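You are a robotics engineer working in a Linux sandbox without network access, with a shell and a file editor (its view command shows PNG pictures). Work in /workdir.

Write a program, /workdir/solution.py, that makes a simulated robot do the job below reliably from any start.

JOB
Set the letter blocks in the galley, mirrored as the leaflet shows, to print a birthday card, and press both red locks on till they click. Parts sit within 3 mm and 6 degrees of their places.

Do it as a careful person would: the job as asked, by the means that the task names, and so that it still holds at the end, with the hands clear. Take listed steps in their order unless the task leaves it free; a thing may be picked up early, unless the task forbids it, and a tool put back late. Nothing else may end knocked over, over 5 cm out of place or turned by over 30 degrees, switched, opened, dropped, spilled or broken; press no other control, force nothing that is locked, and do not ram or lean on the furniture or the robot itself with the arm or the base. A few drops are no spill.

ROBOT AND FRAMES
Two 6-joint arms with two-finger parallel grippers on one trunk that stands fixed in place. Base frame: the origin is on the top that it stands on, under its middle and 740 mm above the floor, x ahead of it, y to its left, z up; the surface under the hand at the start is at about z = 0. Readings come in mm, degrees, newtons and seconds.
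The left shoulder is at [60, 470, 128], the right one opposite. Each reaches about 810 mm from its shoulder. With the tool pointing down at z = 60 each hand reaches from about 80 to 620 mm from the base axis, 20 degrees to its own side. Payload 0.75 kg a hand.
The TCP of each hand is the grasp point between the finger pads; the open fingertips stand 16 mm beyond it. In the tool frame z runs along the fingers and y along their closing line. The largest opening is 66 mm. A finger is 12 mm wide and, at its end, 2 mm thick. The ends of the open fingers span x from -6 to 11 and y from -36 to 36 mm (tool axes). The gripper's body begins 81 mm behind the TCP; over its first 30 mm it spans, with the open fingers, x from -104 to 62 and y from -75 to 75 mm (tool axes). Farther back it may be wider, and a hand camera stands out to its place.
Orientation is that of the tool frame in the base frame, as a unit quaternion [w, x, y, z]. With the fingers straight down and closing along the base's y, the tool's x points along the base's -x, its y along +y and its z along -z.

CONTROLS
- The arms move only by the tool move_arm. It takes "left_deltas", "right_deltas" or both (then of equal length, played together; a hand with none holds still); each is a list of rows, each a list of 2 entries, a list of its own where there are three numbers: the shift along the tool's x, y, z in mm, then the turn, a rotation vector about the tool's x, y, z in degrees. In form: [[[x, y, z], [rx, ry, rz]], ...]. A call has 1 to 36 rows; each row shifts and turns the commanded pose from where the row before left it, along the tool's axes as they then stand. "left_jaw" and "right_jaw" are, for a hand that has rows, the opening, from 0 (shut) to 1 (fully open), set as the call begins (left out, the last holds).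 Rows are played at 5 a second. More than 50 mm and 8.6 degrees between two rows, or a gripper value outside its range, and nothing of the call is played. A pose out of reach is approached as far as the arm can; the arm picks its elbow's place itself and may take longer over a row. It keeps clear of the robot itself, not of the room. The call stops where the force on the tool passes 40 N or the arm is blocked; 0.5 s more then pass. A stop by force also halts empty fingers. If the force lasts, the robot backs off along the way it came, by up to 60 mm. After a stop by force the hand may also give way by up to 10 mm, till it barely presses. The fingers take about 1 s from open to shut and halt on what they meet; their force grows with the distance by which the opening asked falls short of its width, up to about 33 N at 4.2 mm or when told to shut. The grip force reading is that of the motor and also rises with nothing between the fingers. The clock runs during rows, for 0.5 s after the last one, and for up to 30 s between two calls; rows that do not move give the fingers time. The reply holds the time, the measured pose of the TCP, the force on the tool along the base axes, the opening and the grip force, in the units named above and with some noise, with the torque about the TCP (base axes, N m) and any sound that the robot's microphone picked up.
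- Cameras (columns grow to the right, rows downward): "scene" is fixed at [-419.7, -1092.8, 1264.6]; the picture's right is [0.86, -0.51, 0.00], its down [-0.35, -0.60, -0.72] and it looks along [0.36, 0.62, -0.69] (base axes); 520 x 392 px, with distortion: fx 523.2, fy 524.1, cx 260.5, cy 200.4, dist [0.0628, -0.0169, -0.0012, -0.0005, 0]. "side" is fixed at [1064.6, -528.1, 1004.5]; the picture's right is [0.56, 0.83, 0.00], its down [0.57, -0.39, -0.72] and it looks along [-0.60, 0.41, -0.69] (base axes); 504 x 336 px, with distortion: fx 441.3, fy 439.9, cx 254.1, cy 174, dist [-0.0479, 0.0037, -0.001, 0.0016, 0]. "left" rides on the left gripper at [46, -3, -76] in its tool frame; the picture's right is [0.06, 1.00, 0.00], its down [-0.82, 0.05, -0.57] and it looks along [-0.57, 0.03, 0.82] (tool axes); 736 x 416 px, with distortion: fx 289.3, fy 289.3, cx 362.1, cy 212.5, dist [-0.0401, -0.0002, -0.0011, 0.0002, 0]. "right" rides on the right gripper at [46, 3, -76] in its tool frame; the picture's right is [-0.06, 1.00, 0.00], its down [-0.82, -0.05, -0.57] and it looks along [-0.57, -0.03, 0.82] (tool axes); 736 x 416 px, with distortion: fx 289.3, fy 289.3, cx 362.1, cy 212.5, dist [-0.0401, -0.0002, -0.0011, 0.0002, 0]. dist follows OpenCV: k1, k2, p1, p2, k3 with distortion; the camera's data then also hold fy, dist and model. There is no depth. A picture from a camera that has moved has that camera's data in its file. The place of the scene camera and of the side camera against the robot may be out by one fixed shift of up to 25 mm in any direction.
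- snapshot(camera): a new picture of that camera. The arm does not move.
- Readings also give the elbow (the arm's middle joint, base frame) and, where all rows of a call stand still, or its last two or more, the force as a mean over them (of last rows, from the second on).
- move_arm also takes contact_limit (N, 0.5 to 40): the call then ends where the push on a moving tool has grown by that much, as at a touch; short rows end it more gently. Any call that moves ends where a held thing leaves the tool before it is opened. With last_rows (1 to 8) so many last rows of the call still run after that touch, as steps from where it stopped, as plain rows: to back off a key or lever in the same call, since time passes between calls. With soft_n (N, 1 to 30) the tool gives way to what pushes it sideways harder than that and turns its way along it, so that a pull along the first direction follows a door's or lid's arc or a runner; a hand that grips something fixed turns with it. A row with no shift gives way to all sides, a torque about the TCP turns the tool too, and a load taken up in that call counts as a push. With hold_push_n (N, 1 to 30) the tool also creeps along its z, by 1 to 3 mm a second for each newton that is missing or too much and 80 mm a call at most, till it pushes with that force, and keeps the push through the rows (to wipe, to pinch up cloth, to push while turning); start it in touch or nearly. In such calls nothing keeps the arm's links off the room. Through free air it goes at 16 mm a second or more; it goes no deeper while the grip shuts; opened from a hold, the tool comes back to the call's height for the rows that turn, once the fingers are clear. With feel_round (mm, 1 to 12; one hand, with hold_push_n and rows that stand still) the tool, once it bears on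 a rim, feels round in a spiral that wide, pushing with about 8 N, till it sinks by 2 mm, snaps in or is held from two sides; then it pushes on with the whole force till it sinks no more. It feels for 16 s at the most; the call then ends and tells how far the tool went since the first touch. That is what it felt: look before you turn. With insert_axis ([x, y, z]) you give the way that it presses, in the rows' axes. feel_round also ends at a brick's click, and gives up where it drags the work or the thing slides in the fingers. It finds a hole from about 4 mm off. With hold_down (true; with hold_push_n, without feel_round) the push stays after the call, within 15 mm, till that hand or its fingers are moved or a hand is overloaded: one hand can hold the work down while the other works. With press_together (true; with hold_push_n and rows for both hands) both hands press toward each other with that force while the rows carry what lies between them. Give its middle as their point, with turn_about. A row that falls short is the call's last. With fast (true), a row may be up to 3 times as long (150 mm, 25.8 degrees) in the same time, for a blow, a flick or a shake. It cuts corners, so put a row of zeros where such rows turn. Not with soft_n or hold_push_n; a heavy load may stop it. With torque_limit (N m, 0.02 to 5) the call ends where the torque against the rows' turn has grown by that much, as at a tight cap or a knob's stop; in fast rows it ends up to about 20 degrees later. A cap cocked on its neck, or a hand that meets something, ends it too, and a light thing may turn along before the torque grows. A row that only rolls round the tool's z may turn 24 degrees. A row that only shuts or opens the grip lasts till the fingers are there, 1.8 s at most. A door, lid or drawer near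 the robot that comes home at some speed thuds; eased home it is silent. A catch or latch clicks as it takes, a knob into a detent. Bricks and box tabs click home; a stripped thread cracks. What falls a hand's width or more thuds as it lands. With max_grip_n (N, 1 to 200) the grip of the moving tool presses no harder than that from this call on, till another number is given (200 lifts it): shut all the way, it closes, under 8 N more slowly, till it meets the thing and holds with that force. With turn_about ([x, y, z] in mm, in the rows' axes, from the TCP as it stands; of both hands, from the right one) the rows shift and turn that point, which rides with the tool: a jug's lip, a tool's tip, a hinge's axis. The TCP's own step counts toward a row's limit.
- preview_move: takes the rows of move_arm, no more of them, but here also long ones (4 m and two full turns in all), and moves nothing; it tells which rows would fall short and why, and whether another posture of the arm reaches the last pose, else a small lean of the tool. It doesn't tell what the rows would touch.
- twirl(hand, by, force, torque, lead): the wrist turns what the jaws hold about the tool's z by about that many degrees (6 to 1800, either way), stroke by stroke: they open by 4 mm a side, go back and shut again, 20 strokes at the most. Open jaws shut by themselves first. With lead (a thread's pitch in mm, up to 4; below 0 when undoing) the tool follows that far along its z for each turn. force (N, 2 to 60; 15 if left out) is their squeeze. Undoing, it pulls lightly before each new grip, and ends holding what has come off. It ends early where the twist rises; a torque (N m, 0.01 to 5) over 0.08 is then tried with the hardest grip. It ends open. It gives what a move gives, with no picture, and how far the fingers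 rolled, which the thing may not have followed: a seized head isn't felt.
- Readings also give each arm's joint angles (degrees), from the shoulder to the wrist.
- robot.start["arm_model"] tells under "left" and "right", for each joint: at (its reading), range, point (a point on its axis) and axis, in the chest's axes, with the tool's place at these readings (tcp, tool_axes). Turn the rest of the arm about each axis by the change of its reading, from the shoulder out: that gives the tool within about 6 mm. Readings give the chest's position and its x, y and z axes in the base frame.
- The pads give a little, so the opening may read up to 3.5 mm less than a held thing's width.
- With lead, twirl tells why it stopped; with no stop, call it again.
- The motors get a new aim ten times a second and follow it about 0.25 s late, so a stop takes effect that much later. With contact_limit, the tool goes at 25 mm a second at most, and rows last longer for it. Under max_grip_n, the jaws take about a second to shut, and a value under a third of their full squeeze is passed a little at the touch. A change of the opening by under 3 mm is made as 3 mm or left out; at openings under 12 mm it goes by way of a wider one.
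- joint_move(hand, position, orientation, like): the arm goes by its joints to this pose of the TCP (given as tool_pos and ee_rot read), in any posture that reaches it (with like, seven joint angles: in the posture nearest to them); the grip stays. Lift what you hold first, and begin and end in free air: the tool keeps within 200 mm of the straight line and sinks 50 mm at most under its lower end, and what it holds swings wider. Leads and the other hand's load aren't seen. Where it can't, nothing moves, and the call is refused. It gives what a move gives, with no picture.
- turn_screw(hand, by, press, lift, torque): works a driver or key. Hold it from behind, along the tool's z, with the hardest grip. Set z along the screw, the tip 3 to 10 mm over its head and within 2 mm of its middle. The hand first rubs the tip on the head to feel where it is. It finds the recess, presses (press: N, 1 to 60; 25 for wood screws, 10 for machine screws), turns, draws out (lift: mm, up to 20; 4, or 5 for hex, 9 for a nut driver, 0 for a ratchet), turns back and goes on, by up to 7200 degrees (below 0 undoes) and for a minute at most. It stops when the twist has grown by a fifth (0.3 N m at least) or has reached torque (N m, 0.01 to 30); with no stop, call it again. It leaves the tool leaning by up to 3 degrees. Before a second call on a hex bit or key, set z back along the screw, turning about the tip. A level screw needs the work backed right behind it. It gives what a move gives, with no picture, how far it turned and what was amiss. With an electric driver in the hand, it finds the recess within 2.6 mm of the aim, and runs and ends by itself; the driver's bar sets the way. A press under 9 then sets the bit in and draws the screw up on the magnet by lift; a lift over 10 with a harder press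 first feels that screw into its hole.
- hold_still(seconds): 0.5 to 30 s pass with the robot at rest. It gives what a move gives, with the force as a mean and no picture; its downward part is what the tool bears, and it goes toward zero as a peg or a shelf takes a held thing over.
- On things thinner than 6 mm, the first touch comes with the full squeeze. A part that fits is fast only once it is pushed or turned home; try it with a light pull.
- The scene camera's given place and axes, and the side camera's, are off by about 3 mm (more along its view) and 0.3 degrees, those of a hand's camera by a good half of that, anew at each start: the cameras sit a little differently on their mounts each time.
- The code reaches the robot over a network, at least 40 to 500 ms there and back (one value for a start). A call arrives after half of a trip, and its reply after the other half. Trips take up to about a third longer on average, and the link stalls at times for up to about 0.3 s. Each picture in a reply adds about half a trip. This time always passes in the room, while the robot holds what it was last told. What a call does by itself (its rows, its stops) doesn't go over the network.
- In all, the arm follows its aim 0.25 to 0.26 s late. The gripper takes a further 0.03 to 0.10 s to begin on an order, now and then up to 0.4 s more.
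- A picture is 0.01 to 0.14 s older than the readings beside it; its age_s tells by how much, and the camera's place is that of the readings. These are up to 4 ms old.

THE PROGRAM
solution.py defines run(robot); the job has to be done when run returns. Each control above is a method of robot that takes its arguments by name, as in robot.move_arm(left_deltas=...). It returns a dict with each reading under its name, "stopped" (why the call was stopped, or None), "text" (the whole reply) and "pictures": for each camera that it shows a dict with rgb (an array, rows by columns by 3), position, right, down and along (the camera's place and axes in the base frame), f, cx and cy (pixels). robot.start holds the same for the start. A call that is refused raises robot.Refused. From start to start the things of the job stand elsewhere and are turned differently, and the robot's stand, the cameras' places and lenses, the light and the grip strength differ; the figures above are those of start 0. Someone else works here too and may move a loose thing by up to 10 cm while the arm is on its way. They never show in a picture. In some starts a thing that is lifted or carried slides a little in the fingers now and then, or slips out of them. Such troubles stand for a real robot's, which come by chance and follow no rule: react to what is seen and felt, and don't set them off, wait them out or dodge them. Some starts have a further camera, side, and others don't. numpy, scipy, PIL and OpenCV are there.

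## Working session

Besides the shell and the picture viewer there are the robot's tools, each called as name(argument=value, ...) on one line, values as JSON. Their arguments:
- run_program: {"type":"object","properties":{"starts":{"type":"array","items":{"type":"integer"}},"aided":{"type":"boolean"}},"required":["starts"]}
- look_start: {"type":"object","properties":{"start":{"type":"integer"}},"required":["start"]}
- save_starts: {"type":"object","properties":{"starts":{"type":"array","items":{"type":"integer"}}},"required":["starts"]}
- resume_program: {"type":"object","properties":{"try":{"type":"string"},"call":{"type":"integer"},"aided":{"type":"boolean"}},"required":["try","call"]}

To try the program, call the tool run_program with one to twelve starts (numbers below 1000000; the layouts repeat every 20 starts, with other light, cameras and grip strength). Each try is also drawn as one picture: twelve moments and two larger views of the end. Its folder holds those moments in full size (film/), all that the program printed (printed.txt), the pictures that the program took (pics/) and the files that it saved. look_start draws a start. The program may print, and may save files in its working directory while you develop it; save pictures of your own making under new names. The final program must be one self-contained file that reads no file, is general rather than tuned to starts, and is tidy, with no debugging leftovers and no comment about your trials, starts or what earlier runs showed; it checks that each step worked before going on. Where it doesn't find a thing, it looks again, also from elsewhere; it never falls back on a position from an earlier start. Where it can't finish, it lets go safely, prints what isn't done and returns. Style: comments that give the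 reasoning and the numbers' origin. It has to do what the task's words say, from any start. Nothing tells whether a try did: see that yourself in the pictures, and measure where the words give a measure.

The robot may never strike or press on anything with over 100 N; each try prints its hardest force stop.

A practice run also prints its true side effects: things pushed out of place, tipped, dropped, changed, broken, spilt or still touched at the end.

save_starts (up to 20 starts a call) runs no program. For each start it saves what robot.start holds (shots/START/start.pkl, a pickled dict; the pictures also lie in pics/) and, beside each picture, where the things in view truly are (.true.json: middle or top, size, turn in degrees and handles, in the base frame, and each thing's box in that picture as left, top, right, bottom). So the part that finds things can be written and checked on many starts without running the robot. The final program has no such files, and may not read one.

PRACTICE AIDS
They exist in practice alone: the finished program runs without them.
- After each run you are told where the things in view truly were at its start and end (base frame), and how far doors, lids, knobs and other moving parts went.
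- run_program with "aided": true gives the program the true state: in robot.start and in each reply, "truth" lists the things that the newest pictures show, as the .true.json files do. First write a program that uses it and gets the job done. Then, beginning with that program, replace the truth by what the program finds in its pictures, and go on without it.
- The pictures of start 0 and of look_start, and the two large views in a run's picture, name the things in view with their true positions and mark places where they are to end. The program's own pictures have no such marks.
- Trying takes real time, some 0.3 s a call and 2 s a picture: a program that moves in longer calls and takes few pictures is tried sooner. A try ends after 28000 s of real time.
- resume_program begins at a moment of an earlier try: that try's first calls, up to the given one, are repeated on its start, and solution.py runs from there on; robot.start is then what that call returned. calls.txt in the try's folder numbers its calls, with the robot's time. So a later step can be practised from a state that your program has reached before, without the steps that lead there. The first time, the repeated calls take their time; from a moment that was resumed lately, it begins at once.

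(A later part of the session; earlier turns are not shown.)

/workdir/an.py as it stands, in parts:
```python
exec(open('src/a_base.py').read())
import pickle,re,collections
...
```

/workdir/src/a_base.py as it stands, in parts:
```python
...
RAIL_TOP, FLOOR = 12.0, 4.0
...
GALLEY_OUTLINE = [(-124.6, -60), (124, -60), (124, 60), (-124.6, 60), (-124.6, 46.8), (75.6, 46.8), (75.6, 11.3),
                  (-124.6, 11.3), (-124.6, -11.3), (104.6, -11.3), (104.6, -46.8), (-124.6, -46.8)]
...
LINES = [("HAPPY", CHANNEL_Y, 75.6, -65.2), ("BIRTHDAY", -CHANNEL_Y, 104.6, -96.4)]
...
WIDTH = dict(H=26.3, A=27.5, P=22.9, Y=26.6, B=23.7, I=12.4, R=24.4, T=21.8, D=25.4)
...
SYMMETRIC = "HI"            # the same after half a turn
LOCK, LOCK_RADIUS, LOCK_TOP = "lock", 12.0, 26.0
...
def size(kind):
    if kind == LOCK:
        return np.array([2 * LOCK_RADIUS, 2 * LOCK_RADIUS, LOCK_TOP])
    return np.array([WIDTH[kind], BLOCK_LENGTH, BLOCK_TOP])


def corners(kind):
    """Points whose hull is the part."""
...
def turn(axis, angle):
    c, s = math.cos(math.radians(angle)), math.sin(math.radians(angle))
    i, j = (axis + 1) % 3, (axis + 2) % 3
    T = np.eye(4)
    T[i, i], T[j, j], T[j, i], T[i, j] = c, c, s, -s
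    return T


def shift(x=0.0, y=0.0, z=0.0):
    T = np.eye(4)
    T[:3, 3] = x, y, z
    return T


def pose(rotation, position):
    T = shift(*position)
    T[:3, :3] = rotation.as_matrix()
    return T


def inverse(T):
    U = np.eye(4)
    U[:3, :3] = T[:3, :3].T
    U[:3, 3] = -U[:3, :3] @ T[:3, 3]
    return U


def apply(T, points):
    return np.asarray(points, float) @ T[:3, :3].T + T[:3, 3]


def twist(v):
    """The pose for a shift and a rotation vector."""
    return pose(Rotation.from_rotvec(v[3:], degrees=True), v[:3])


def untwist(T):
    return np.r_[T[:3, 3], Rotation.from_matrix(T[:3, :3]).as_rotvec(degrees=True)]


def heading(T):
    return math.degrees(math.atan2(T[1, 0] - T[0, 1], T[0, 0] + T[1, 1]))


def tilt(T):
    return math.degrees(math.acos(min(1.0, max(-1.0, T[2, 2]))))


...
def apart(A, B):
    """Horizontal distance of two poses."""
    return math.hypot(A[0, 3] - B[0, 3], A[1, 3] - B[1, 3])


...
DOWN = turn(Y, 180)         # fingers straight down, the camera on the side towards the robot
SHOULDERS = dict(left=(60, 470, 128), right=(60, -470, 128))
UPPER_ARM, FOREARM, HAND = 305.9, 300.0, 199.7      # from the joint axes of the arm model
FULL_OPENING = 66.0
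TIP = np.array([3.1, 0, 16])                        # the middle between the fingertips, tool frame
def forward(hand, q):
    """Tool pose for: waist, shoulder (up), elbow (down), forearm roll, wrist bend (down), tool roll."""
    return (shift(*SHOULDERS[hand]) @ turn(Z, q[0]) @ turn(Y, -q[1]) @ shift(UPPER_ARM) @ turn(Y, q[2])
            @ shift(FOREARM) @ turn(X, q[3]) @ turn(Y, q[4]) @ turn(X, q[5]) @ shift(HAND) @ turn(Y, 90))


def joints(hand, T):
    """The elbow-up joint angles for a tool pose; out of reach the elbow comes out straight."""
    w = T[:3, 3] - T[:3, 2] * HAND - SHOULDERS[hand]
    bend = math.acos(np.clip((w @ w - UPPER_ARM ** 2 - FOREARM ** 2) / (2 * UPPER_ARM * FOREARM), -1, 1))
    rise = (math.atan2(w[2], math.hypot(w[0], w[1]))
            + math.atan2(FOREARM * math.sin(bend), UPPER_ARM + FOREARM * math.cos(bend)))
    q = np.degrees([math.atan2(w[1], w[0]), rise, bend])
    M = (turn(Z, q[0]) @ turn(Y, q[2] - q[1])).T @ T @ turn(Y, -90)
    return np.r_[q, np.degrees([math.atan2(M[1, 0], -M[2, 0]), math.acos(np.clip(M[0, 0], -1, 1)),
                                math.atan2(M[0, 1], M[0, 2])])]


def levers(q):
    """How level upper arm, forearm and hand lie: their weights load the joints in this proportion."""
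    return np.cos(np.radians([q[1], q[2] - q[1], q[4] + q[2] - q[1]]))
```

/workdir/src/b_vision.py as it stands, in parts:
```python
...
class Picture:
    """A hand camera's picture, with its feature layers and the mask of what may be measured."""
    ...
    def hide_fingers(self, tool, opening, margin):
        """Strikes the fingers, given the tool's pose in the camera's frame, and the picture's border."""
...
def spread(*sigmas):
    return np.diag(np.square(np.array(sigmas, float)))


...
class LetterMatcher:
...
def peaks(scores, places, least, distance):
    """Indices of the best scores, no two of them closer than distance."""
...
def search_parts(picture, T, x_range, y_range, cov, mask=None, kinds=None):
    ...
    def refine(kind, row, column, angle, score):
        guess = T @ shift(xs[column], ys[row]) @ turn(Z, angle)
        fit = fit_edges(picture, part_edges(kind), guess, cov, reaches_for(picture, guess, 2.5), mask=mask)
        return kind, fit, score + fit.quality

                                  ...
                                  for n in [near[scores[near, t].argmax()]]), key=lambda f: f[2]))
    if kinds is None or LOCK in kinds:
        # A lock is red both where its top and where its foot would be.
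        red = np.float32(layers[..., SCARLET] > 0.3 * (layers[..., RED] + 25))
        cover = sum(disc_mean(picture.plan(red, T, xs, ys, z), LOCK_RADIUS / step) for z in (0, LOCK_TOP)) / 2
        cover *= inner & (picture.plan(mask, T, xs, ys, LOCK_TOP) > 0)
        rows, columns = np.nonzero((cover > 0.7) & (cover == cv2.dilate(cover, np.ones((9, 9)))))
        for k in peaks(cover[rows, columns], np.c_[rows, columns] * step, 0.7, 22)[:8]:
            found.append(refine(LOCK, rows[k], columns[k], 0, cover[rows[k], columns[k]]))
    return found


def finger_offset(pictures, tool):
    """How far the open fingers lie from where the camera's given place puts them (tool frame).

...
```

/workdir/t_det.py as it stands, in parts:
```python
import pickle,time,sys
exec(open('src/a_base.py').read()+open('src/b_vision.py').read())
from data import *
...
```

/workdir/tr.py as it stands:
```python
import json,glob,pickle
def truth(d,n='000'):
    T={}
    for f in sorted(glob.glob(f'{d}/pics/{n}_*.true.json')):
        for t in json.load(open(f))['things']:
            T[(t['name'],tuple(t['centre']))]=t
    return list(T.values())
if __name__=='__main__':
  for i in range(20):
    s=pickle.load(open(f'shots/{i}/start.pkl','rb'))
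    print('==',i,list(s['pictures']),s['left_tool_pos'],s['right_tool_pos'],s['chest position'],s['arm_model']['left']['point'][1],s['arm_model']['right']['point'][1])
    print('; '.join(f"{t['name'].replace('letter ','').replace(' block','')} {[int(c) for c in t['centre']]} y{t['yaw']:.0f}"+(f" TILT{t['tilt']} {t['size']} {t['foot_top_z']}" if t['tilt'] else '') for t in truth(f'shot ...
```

```bash
cd /workdir; python3 - <<'E'
s=open('src/a_base.py').read()
a=s.index('def joints(hand, T):');b=s.index('def levers(q):')
s=s[:a]+'''def joints(hand, T):
    """The elbow-up joint angles for a tool pose, or a stack of them; out of reach the elbow comes out straight."""
    w = np.moveaxis(T[..., :3, 3] - T[..., :3, 2] * HAND - SHOULDERS[hand], -1, 0)
    bend = np.arccos(np.clip((np.sum(w * w, 0) - UPPER_ARM ** 2 - FOREARM ** 2) / (2 * UPPER_ARM * FOREARM), -1, 1))
    rise = np.arctan2(w[2], np.hypot(w[0], w[1])) + np.arctan2(FOREARM * np.sin(bend), UPPER_ARM + FOREARM * np.cos(bend))
    waist, dip = np.arctan2(w[1], w[0]), bend - rise
    along = np.stack([np.cos(waist) * np.cos(dip), np.sin(waist) * np.cos(dip), -np.sin(dip)], -1)      # the forearm
    across = np.stack([-np.sin(waist), np.cos(waist), 0 * waist], -1)
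    (xa, ya, za), (_, _, zb), (_, _, zc) = (np.einsum("...i,...ij->j...", v, T[..., :3, :3])
                                            for v in (along, across, np.cross(along, across)))
    return np.degrees(np.stack([waist, rise, bend, np.arctan2(zb, -zc), np.arccos(np.clip(za, -1, 1)),
                                np.arctan2(ya, -xa)], -1))


def joint_path(hand, a, b, step):
    """Joint angles from a to b, both included, that carry the TCP along a straight line in steps of at most step mm.

    The rolls go by their joints, so that they take the way round that their range allows."""
    start, end = forward(hand, a)[:3, 3], forward(hand, b)[:3, 3]
    swing = max(np.abs(b - a)[3:].max(), abs(b[0] - a[0]), Rotation.from_matrix(
        forward(hand, a)[:3, :3].T @ forward(hand, b)[:3, :3]).magnitude() * 180 / math.pi)
    path = [a]
    for t in np.linspace(0, 1, 1 + math.ceil(max(np.linalg.norm(end - start) / step, swing / 6, 1)))[1:-1]:
        q = a + (b - a) * t
        for _ in range(4):
            T = forward(hand, q)
            T[:3, 3] = start + (end - start) * t
            arm = joints(hand, T)[:3]
            q[4] += (q[2] - q[1]) - (arm[2] - arm[1])
            q[:3] = arm
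        path.append(q)
    return path + [b]


'''+s[b:]
open('src/a_base.py','w').write(s)
s=open('src/b_vision.py').read()
s=s.replace('''            found.append(refine(LOCK, rows[k], columns[k], 0, cover[rows[k], columns[k]]))
    return found
''','''            found.append(refine(LOCK, rows[k], columns[k], 0, cover[rows[k], columns[k]]))
    # A letter's stroke passes for an I; of two finds that overlap only the better one stands.
    found = [f for f in found if f[1].quality > 0.66 and f[2] > 1.42]
    places = np.array([(inverse(T) @ fit.T)[:2, 3] for _, fit, _ in found])
    return [found[k] for k in peaks(np.array([f[2] for f in found]), places, 0, 16)]
''')
open('src/b_vision.py','w').write(s)
E
cat > src/c_robot.py <<'E'

# ---------------------------------------------------------------------------------------------- the robot's errors

class Setback(Exception):
    """A step didn't work out; it can be tried again."""


class Calibration:
    """A Kalman filter over each arm's errors and the galley's place.

    An arm has six joint offsets, four sags under its own weight and six errors of the camera's mount."""
    ARM_SIGMAS = [1.5, 1.5, 1.5, 3, 3, 3] + [0.5] * 4 + [0.4] * 3 + [0.25] * 3
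    UNMODELLED = spread(0.3, 0.3, 0.3, 0.1, 0.1, 0.1)       # of the tool's pose, from one posture to the next
    FIRST = dict(left=0, right=16)

    def __init__(self):
        self.x = np.zeros(35)
        self.P = spread(*self.ARM_SIGMAS * 2, 0, 0, 0)
        self.mounts = {}

    def errors(self, hand, q, x=None):
        e = (self.x if x is None else x)[self.FIRST[hand]:]
        upper, fore, wrist = levers(q)
        return e[:6] + (0, -e[6] * upper - e[7] * fore, e[8] * fore, 0, e[9] * wrist, 0)

    def tool(self, hand, q, x=None):
        """Where the tool truly is at these motor angles."""
        return forward(hand, q + self.errors(hand, q, x))

    def motors(self, hand, T):
        q = joints(hand, T)
        return q - self.errors(hand, q - self.errors(hand, q))

    def mount(self, hand, x=None):
        """The camera in the tool's frame."""
        first = self.FIRST[hand]
        return twist((self.x if x is None else x)[first + 10:first + 16]) @ self.mounts[hand]

    def camera(self, hand, q, x=None):
        return self.tool(hand, q, x) @ self.mount(hand, x)

    def galley(self, x=None):
        x = self.x if x is None else x
        return shift(x[32], x[33]) @ turn(Z, x[34])

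    def shift_fingers(self, hand, offset):
        first = self.FIRST[hand]
        self.x[first + 10:first + 13] = -offset

    def place_galley(self, T):
        self.x[32:] = T[0, 3], T[1, 3], heading(T)
        self.P[32:] = self.P[:, 32:] = 0
        self.loosen_galley(30, 10)

    def loosen_galley(self, distance, angle):
        self.P[32:, 32:] += spread(distance, distance, angle)

    def forget(self, hand):
        """Keeps the estimates but not the confidence in them, for a second pass over the same pictures."""
        own = slice(self.FIRST[hand], self.FIRST[hand] + 16)
        self.P[own] = self.P[:, own] = 0
        self.P[own, own] = spread(*self.ARM_SIGMAS)

    def expect(self, hand, q):
        """The galley in the camera's frame, its derivatives by the state, and its covariance."""
        def seen(x):
            return inverse(self.camera(hand, q, x)) @ self.galley(x)
        T, H, first = seen(self.x), np.zeros((6, 35)), self.FIRST[hand]
        for i in [*range(first, first + 16), 32, 33, 34]:
            H[:, i] = untwist(inverse(T) @ seen(self.x + 0.01 * (np.arange(35) == i))) / 0.01
        by_tool = H[:, first + 10:first + 16]
        return T, H, H @ self.P @ H.T + by_tool @ self.UNMODELLED @ by_tool.T

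    def update(self, expected, H, cov, fit):
        """Takes in a fit that had this expectation as its prior."""
        gain = self.P @ H.T @ np.linalg.inv(cov)
        self.x = self.x + gain @ untwist(inverse(expected) @ fit.T)
        self.P = self.P - gain @ (cov - fit.cov) @ gain.T


# ---------------------------------------------------------------------------------------------- moving an arm

class Arm:
    """Moves one arm to true poses.

    A joint stays short of its aim by its sag and, against its way, by its friction: both are added to the aim."""
    FRICTION = np.array([0.27, 0.55, 0.48, 0.15, 0.11, 0.32])       # aim less reading, half the gap between the two ways
    STILL = [[0.0, 0.0, 0.0], [0.0, 0.0, 0.0]]

    def __init__(self, robot, hand, calibration):
        self.robot, self.hand, self.calibration = robot, hand, calibration
        self.side = 1 if hand == "left" else -1
        self.posture = list(robot.start[hand + "_joint angles"])
        self.bias = np.zeros(6)
        self.note(robot.start)
        self.aim, self.aim_known = forward(hand, self.q), False
        calibration.mounts[hand] = inverse(self.aim) @ Picture(robot.snapshot(camera=hand)["pictures"][hand]).read

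    def note(self, reply):
        w, *xyz = reply[self.hand + "_ee_rot"]
        self.q = joints(self.hand, pose(Rotation.from_quat([*xyz, w]), reply[self.hand + "_tool_pos"]))
        self.opening = reply[self.hand + "_gripper_width"]
        self.text = reply["text"]

    @property
    def tool(self):
        return self.calibration.tool(self.hand, self.q)

    def snapshot(self):
        picture = Picture(self.robot.snapshot(camera=self.hand)["pictures"][self.hand])
        self.q = picture.q = joints(self.hand, picture.read @ inverse(self.calibration.mounts[self.hand]))
        picture.hand = self.hand
        picture.hide_fingers(inverse(self.calibration.mount(self.hand)), self.opening, 3)
        return picture

    def sag(self, q):
        upper, fore, wrist = levers(q)
        return self.bias + (0, 0.55 * (upper + fore) + 0.4 * wrist, -0.68 * fore - 0.4 * wrist, 0, -0.3 * wrist, 0)

    def aims(self, path):
        """The poses to command so that the motors follow this path of joint angles."""
        steps = np.diff(path, axis=0)
        ways = np.sign(steps) * (np.abs(steps) > 0.03)
        return [forward(self.hand, q + self.sag(q) + way * self.FRICTION) for q, way in zip(path, [ways[0], *ways])]

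    def rows(self, poses):
        rows = []
        for a, b in zip([self.aim] + poses, poses):
            step = untwist(inverse(a) @ b)
            n = math.ceil(max(np.linalg.norm(step[:3]) / 48, np.linalg.norm(step[3:]) / 8.4, 1e-9))     # a row's limits
            parts = [a @ twist(step * k / n) for k in range(n + 1)]
            rows += [untwist(inverse(c) @ d).reshape(2, 3).tolist() for c, d in zip(parts, parts[1:])]
        return rows

    def play(self, poses, opening=None, rest=0, **options):
        """Commands these poses in turn; tells whether the robot went through with it."""
        rows = self.rows(poses) + [self.STILL] * rest
        if opening is not None:
            options[self.hand + "_jaw"] = min(1.0, opening / FULL_OPENING)
        self.aim = poses[-1] if poses else self.aim
        for first in range(0, len(rows), 36):
            reply = self.robot.move_arm(**{self.hand + "_deltas": rows[first:first + 36]}, **options)
            self.note(reply)
            if reply["stopped"] or "out of reach" in reply["text"]:
                log("STOPPED", reply["stopped"], [l for l in reply["text"].split("\n") if "reach" in l])   #D
                self.aim, self.aim_known = forward(self.hand, self.q), False
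                return False
        return True

    def jump(self, T):
        """Commands a pose outright, in free air; after that the aim is known again."""
        q = self.calibration.motors(self.hand, T)
        self.aim, self.aim_known = forward(self.hand, q + self.sag(q)), True
        x, y, z, w = Rotation.from_matrix(self.aim[:3, :3]).as_quat().tolist()
        like = [q[0], 78.8 - q[1], 0.0, q[2] + 11.2, *q[3:]]       # the robot counts two joints from other zeros
        self.note(self.robot.joint_move(hand=self.hand, position=self.aim[:3, 3].tolist(), orientation=[w, x, y, z],
                                        like=[float(a) for a in like]))

    def route(self, poses, step=35):
        path = [self.q]
        for T in poses:
            path += joint_path(self.hand, path[-1], self.calibration.motors(self.hand, T), step)[1:]
        return path

    def can_follow(self, path):
        poses = self.aims(path)
        poses = poses[::-1][::math.ceil(len(poses) / 36)][::-1]
        rows = [untwist(inverse(a) @ b).reshape(2, 3).tolist() for a, b in zip([self.aim] + poses, poses)]
        return "fall short" not in self.robot.preview_move(**{self.hand + "_deltas": rows})["text"]

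    def follow(self, path, opening=None, free=True):
        """Drives the motors along the path. In free air, what they then miss tells how the sag is misjudged."""
        done = self.play(self.aims(path), opening)
        if done and free:
            moved = np.abs(path[-1] - path[-2]) > 0.15
            self.bias += 0.25 * moved * np.clip(path[-1] - self.q, -0.6, 0.6)
        return done

    def move(self, T, opening=None, step=35, free=True):
        return self.follow(self.route([T], step), opening, free)

    def steer(self, held, goal, free=True, step=5):
        """A short move of a frame that rides with the tool.

        The big joints stick and then jump by millimetres. So the wrist does what it can, and the shoulder the
        height, as long as that leaves the frame within 1.5 degrees of straight."""
        def miss(q):
            return untwist(inverse(goal) @ self.calibration.tool(self.hand, q) @ held)
        q, level_enough = self.q.copy(), abs(miss(self.q)[2]) < 1.2
        active = [3, 4, 5] if level_enough else [1, 3, 4, 5]
        used = [0, 1, 5] if level_enough else [0, 1, 2, 5]
        for _ in range(2):
            J = np.stack([(miss(q + 0.01 * np.eye(6)[j]) - miss(q)) / 0.01 for j in active], 1)
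            q[active] -= np.linalg.lstsq(J[used], miss(q)[used], rcond=1e-4)[0]
        if np.hypot(*miss(q)[3:5]) > 1.5 or np.abs(q - self.q).max() > 6:
            return self.move(goal @ inverse(held), step=step, free=free)
        n = math.ceil(max(np.linalg.norm(miss(self.q)[:3]) / step, 1))
        return self.follow(list(np.linspace(self.q, q, n + 1)), free=free)

    def settle(self, held, goal, across, upright, tries=4):
        """Steers until the frame is within these distances of the goal; returns what it misses by."""
        for k in range(tries + 1):
            miss = untwist(inverse(goal) @ self.tool @ held)
            log("    settle", k, miss)   #D
            if k == tries or (np.all(np.abs(miss[:2]) < across) and abs(miss[2]) < upright
                              and np.abs(miss[3:]).max() < 1.6):
                return miss
            self.steer(held, goal)

    def relax(self):
        """Stops pressing: aims at where the arm is."""
        self.play([forward(self.hand, self.q + self.sag(self.q))])

    def grip(self, opening):
        self.play([], opening, rest=1)
        for _ in range(3):      # the fingers may begin late
            if abs(self.opening - opening) < 2:
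                break
            before = self.opening
            self.play([], rest=1)
            if abs(self.opening - before) < 0.3:
                break

E
cat > src/d_plan.py <<'E'

# ---------------------------------------------------------------------------------------------- choosing grasps

CARRY = 48.0            # a carried part's underside: 17 mm over a lock on a tray, and no far drop if it slips
GRIP_HEIGHT = 11.5      # fingertips over a part's underside: they stay 3.5 mm over the rails
# The gripper's outline in the tool frame: body, camera, wrist and open fingers.
GRIPPER = np.array([(x, s * y, z) for s in (1, -1) for x, y, z in
                    [(-104, 35, -81), (-104, 35, -111), (-25, 75, -81), (25, 75, -81), (62, 35, -68), (62, 35, -111),
                     (40, 40, -200), (-40, 40, -200), (0, 56, -19), (0, 36, 16)]], float)
# A finger's inner and outer corners, y counted from its pad, at four heights over its tip.
FINGER = np.array([(x, y, 16 - h) for h in (0, 6, 12, 18) for x in np.linspace(-1.3 - 0.36 * h, 7.9 + 0.18 * h, 3)
                   for y in (0, 2.2 + 0.26 * h, 4.4 + 0.52 * h)])


@dataclass(eq=False)
class Part:
    kind: str
    T: np.ndarray           # in the base frame
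    score: float = 0.0


@dataclass(eq=False)
class Place:
    kind: str
    name: str
    T: np.ndarray           # in the galley's frame, with the line packed tight against its stop
    before: "Place"         # its neighbour on the stop's side, or None
    found: np.ndarray = None        # where its part was last seen, once that is set


@dataclass
class Plan:
    cost: float
    hand: str
    part: Part
    facing: np.ndarray      # which of the part's look-alike poses is meant, in its frame
    grasp: np.ndarray       # the tool in that pose's frame
    opening: float
    stopover: np.ndarray = None     # where to put the part down, if it can't go straight to its place


def list_places():
    """All places in the leaflet's order: the two words, then the locks."""
    blocks, locks = [], []
    for word, y, x, pin in LINES:
        before = None
        for n, letter in enumerate(word):
            before = Place(letter, f"{letter}, letter {n + 1} of {word}", shift(x - WIDTH[letter] / 2, y, FLOOR), before)
            blocks.append(before)
            x -= WIDTH[letter]
        locks.append(Place(LOCK, f"the lock of {word}", shift(pin, y, FLOOR), before))
    return blocks + locks


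def look_alikes(kind):
    return [turn(Z, a) for a in (range(0, 360, 30) if kind == LOCK else (0, 180) if kind in SYMMETRIC else (0,))]


def grasp_pose(kind, spin, lean):
    """The tool in the part's frame. Unspun, it holds a block by its ends, so that the fingers are over the rails.

    Leaning about the closing line keeps the part upright. The I is narrower than a finger and is held
    off-centre, away from its neighbour."""
    aside = -2.0 if kind == "I" and spin % 180 == 0 else 0
    return shift(aside, 0, GRIP_HEIGHT) @ turn(Z, spin) @ turn(Y, lean) @ DOWN @ shift(*-TIP)


def at_height(T, z):
    T = T.copy()
    T[..., 2, 3] = z
    return T


def ramp(value, easy, limit):
    """0 where a value is easy, rising to 1 at its limit, and infinite beyond."""
    t = np.maximum((value - easy) / (limit - easy), 0)
    return np.where(t > 1, np.inf, t * t)


def finger_room(tool, opening, parts):
    """The fingers' least distance from these parts on their way straight down to the tool pose."""
    points = apply(tool, np.vstack([(FINGER + (0, opening / 2, 0)) * (1, side, 1) for side in (1, -1)]))
    room = 50.0
    for part in parts:
        if apart(part.T, tool) < 90:
            box = apply(part.T, corners(part.kind))
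            low = points[points[:, 2] < box[:, 2].max() + 1]
            hull = cv2.convexHull(np.float32(box[:, :2]))
            room = min([room] + [-cv2.pointPolygonTest(hull, (float(x), float(y)), True) for x, y, _ in low])
    return room


class Planner:
    SPINS, LEANS = (0, 180, 90, 270), (0, 8, -8, 16, -16, 24, -24, 32, -32)
    STOPOVER_COST = 2.0

    def __init__(self, calibration):
        self.calibration = calibration
        self.leaflet = np.array([400.0, 0, 0.5])        # until it is seen, taken to stand right behind the galley
        self.free_spots = np.zeros((0, 2))

    def strain(self, hand, tools):
        """How awkward tool poses are for an arm; infinite where it can't take them."""
        first = Calibration.FIRST[hand]
        true = joints(hand, tools)
        q = true - self.calibration.x[first:first + 6]
        x, y, z = np.moveaxis(np.einsum("...ij,nj->...ni", tools[..., :3, :3], GRIPPER) + tools[..., None, :3, 3], -1, 0)
        a, b, c = self.leaflet
        shoulder = SHOULDERS[hand]
        return (2 * ramp(np.minimum(q, true)[..., 2], 55, 22)       # a straight elbow makes the tool wander
                + ramp(q[..., 4], 105, 122) + ramp(q[..., 4], 40, 20) + ramp(abs(q[..., 3]), 50, 80)
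                + ramp(abs(q[..., 5]), 150, 168) + ramp(q[..., 2], 140, 160)
                + 2 * ramp(((a + b * y + c * z - x) / math.sqrt(1 + b * b + c * c)).min(-1), 25, 6)
                + 4 * ramp(np.hypot(x - shoulder[0], y - shoulder[1]).min(-1), 125, 70)
                + ramp(np.hypot(x, y).min(-1), 70, 45))             # the mast at the origin

    def visit(self, hand, poses, grasps):
        """The strain of having a part at each pose, and over it, with each grasp."""
        poses, grasps = np.array(poses)[:, None], np.array(grasps)
        return np.maximum(self.strain(hand, poses @ grasps), self.strain(hand, at_height(poses, CARRY) @ grasps))

    def plans(self, part, place, others, neighbours):
        """The ways to take a part to its place, the easiest first."""
        kind = part.kind
        ways = [(spin, lean) for spin in self.SPINS[:2 if kind == LOCK else 4] for lean in self.LEANS]
        grasps = [grasp_pose(kind, spin, lean) for spin, lean in ways]
        leaning = np.array([(lean / 32) ** 2 for _, lean in ways])
        target = self.calibration.galley() @ place.T
        snug = [np.inf if spin % 180 else 0.15 * max(0, 2 - finger_room(target @ g, size(kind)[1] + 4, neighbours))
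                for (spin, _), g in zip(ways, grasps)]
        setting = {hand: self.visit(hand, [target], grasps)[0] + snug + leaning for hand in SHOULDERS}
        picks = []
        for hand in SHOULDERS:
            strain = self.visit(hand, [part.T @ f for f in look_alikes(kind)], grasps)
            for i, k in zip(*np.nonzero(np.isfinite(strain))):
                facing, width = look_alikes(kind)[i], size(kind)[0 if ways[k][0] % 180 else 1]
                # 7 mm a side forgives any miss; 4 mm gets between close neighbours.
                crowding, opening = min((cost + 3 * ramp(finger_room(part.T @ facing @ grasps[k], width + 2 * gap, others),
                                                         4, -3), width + 2 * gap) for gap, cost in ((7, 0), (4, 0.3)))
                picks.append((k, Plan(0.6 * strain[i, k] + crowding, hand, part, facing, grasps[k], opening)))
        plans = [Plan(**{**vars(p), "cost": p.cost + setting[p.hand][k]}) for k, p in picks]
        if min([p.cost for p in plans] + [np.inf]) > self.STOPOVER_COST:
            plans += self.stopovers(picks, grasps, leaning, setting, others)
        return sorted((p for p in plans if np.isfinite(p.cost)), key=lambda p: p.cost)

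    def stopovers(self, picks, grasps, leaning, setting, others):
        """Plans that put the part on the bare table, to be taken again the other way round or by the other hand."""
        spots = [shift(x, y) @ turn(Z, angle) for x, y in self.free_spots
                 if all(apart(shift(x, y), other.T) > 60 for other in others) for angle in range(0, 360, 30)]
        if not spots:
            return []
        there = {hand: 0.6 * self.visit(hand, spots, grasps) for hand in SHOULDERS}
        onward = np.min([(there[hand] + setting[hand]).min(1) for hand in SHOULDERS], 0)
        plans = []
        for k, pick in picks:
            rest = there[pick.hand][:, k] + onward
            cost = pick.cost + 0.5 * leaning[k] + rest.min() + self.STOPOVER_COST
            plans.append(Plan(**{**vars(pick), "cost": cost, "stopover": spots[rest.argmin()]}))
        return plans

E
cat > t_plan.py <<'E'
exec(''.join(open(f'src/{f}.py').read() for f in('a_base','b_vision','c_robot','d_plan')))
from tr import truth
import time
q=np.array([20,50,80,15,70,-120.]);print(joints('left',forward('left',q)))
for i in range(20):
    T=truth(f'shots/{i}');c=Calibration();G=[t for t in T if 'galley' in t['name']][0];c.place_galley(shift(*G['centre'][:2])@turn(Z,G['yaw']));pl=Planner(c)
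    parts=[Part(LOCK if 'line' in t['name'] else t['name'].split()[1].upper(),shift(*t['centre'][:2],t['foot_top_z'][0])@turn(Z,t['yaw'])) for t in T if t is not G]
    pl.leaflet=np.array([max(max(p.T[0,3] for p in parts)+40,apply(c.galley(),[(x,y,0) for x,y in GALLEY_OUTLINE])[:,0].max()+20),0,.57])
    g=inverse(c.galley());S=[]
    for x in range(110,400,25):
        for y in range(-125,126,25):
            u=apply(g,[x,y,0])
            if np.hypot(max(abs(u[0])-124,0),max(abs(u[1])-60,0))>32 and all(np.hypot(p.T[0,3]-x,p.T[1,3]-y)>75 for p in parts):S.append((x,y))
    pl.free_spots=np.array(S);o=[];done=[];t0=time.time()
    for place in list_places():
        P=sorted([p for part in parts if part.kind==place.kind for p in pl.plans(part,place,[x for x in parts if x is not part],done)[:1]],key=lambda p:p.cost)
        if not P:o.append(place.kind+':NONE');continue
        p=P[0];parts.remove(p.part);done.append(Part(place.kind,c.galley()@place.T));o.append(f"{place.kind[0]}{p.hand[0]}{'*' if p.stopover is not None else ''}{p.cost:.1f}/{180-tilt(p.grasp):.0f}")
    print(i,len(S),' '.join(o),f'{time.time()-t0:.0f}s')
E
python3 t_plan.py
```

```text
[  20.   50.   80.   15.   70. -120.]
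0 42 Hr0.0/0 Al0.1/8 Pr0.0/0 Pr0.0/0 Yl0.7/24 Br0.0/0 Ir0.0/0 Rl0.7/0 Tl0.0/0 Hl0.1/8 Dr0.0/0 Al0.3/16 Yl0.5/16 lr0.0/0 ll0.9/24 0s
1 40 Hr0.0/0 Al*2.0/0 Pr0.0/0 Pr0.0/0 Yl*2.0/0 Br0.0/0 Ir0.0/0 Rr0.3/16 Tl0.9/16 Hl1.1/24 Dr*2.3/16 Al1.6/32 Yl*2.1/0 lr0.0/0 ll*2.3/0 2s
2 43 Hl0.0/0 Al0.0/0 Pr0.1/0 Pr0.1/0 Yl0.0/0 Br0.0/0 Ir0.0/0 Rl0.1/8 Tl0.0/0 Hr0.0/0 Dr0.7/16 Al0.0/0 Yl0.1/8 ll0.0/0 lr0.5/16 0s
3 48 Hr0.0/0 Al*2.0/0 Pr0.0/0 Pr0.9/16 Yl0.8/24 Br0.0/0 Ir0.0/0 Rl*2.0/0 Tr1.7/32 Hl*2.0/0 Dr0.0/0 Al*2.0/0 Yl*2.0/0 lr0.0/0 lr0.2/8 3s
4 44 Hl0.0/0 Al0.4/0 Pr0.2/0 Pr0.2/0 Yl0.0/0 Br*2.0/0 Ir*2.0/0 Rl0.0/0 Tl0.0/0 Hr*2.0/0 Dr*2.0/0 Al0.5/0 Yl0.0/0 ll0.0/0 lr*2.0/0 2s
5 59 Hl0.0/0 Al0.0/0 Pr0.4/8 Pr1.2/8 Yl0.0/0 Br*2.0/8 Ir*2.0/0 Rl0.3/16 Tl0.0/0 Hr*2.0/0 Dr*2.0/0 Al0.0/0 Yl0.1/0 ll0.0/0 lr*2.0/0 2s
6 21 Hl0.0/0 Al0.0/0 Pr0.1/8 Pr0.2/8 Yl0.0/0 Br0.9/16 Ir0.9/16 Rl0.0/0 Tl0.3/16 Hr1.5/24 Dr1.7/32 Al0.0/0 Yl0.0/0 ll0.1/8 lr*2.0/0 0s
7 49 Hr0.1/0 Al0.1/8 Pr0.2/0 Pr0.2/0 Yl0.0/0 Br0.0/0 Ir0.0/0 Rl0.6/24 Tl0.3/16 Hl0.6/8 Dr0.0/0 Al0.0/0 Yl0.0/0 ll0.0/0 lr0.0/0 0s
8 37 Hl0.0/0 Al0.0/0 Pr0.1/8 Pr0.3/16 Yl0.0/0 Br0.4/8 Ir0.5/16 Rl0.0/0 Tl0.0/0 Hr1.0/24 Dr1.3/32 Al0.0/0 Yl0.0/0 ll0.0/0 ll1.0/24 0s
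9 42 Hl0.0/0 Al0.0/0 Pr0.5/16 Pr0.8/8 Yl0.0/0 Br0.8/8 Ir0.1/8 Rl0.3/8 Tl0.1/8 Hr0.0/0 Dr0.0/0 Al0.0/0 Yl0.0/0 ll0.0/0 lr0.1/8 0s
10 47 Hr0.0/0 Al0.3/16 Pr0.0/0 Pr0.0/0 Yl0.9/24 Br0.0/0 Ir0.0/0 Rl0.0/0 Tl0.0/0 Hl0.0/0 Dr0.2/8 Al0.1/8 Yl0.5/16 lr0.0/0 ll0.6/16 0s
11 47 Hl0.0/0 Al0.0/0 Pl0.1/8 Pr*2.0/0 Yl0.0/0 Br*2.1/8 Ir2.0/32 Rl0.0/0 Tl0.0/0 Hr0.9/24 Dr0.7/24 Al0.0/0 Yl0.1/8 ll0.0/0 lr0.1/8 2s
12 37 Hl0.1/8 Al0.0/0 Pr0.4/8 Pr0.8/16 Yl0.0/0 Br0.0/0 Ir0.7/24 Rl0.3/16 Tl0.1/8 Hr0.0/0 Dr0.0/0 Al0.0/0 Yl0.0/0 ll0.0/0 lr0.0/0 0s
13 45 Hr0.0/0 Al0.1/8 Pr0.0/0 Pr0.1/8 Yl0.0/0 Br0.0/0 Ir0.0/0 Rl0.0/0 Tl0.0/0 Hl0.0/0 Dr0.3/16 Al0.0/0 Yl0.0/0 ll0.0/0 lr1.5/24 0s
14 61 Hr0.0/0 Al0.3/16 Pr0.3/16 Pr*2.2/0 Yl0.0/0 Br0.0/0 Ir0.0/0 Rl0.6/8 Tl0.1/8 Hl0.1/8 Dr0.2/8 Al0.0/0 Yl0.0/0 ll0.0/0 lr1.2/24 1s
15 52 Hr0.0/0 Al0.4/16 Pr0.0/0 Pr0.0/0 Yl*2.0/0 Br0.2/0 Ir0.0/0 Rl0.0/0 Tl0.0/0 Hl0.7/0 Dr0.2/8 Al0.1/8 Yl1.1/0 lr0.1/8 ll0.4/16 1s
16 52 Hl0.1/8 Al0.0/0 Pr0.5/16 Pr0.3/16 Yl0.0/0 Br0.3/16 Ir0.2/8 Rl0.7/24 Tl0.6/16 Hr0.0/0 Dr0.0/0 Al0.1/8 Yl0.8/0 ll0.0/0 lr0.0/0 0s
17 33 Hr0.0/0 Al0.0/0 Pr0.0/0 Pr0.0/0 Yl0.0/0 Br0.0/0 Ir0.0/0 Rl0.5/16 Tl0.5/16 Hl0.2/8 Dr0.0/0 Al0.1/0 Yl0.0/0 ll0.0/0 lr0.3/8 0s
18 50 Hl0.1/8 Al0.1/8 Pr0.2/8 Pr0.1/8 Yl0.0/0 Br0.1/8 Ir0.1/8 Rl1.0/24 Tl0.9/16 Hr0.0/0 Dr0.5/0 Al0.3/8 Yl0.2/8 ll0.0/0 lr0.0/0 0s
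19 66 Hl0.4/16 Al0.2/8 Pr1.0/16 Pr0.9/8 Yl0.0/0 Br0.1/8 Ir0.0/0 Rl1.0/24 Tl1.0/24 Hr0.4/8 Dr0.0/0 Al0.1/8 Yl0.0/0 ll0.0/0 lr0.0/0 0s
```

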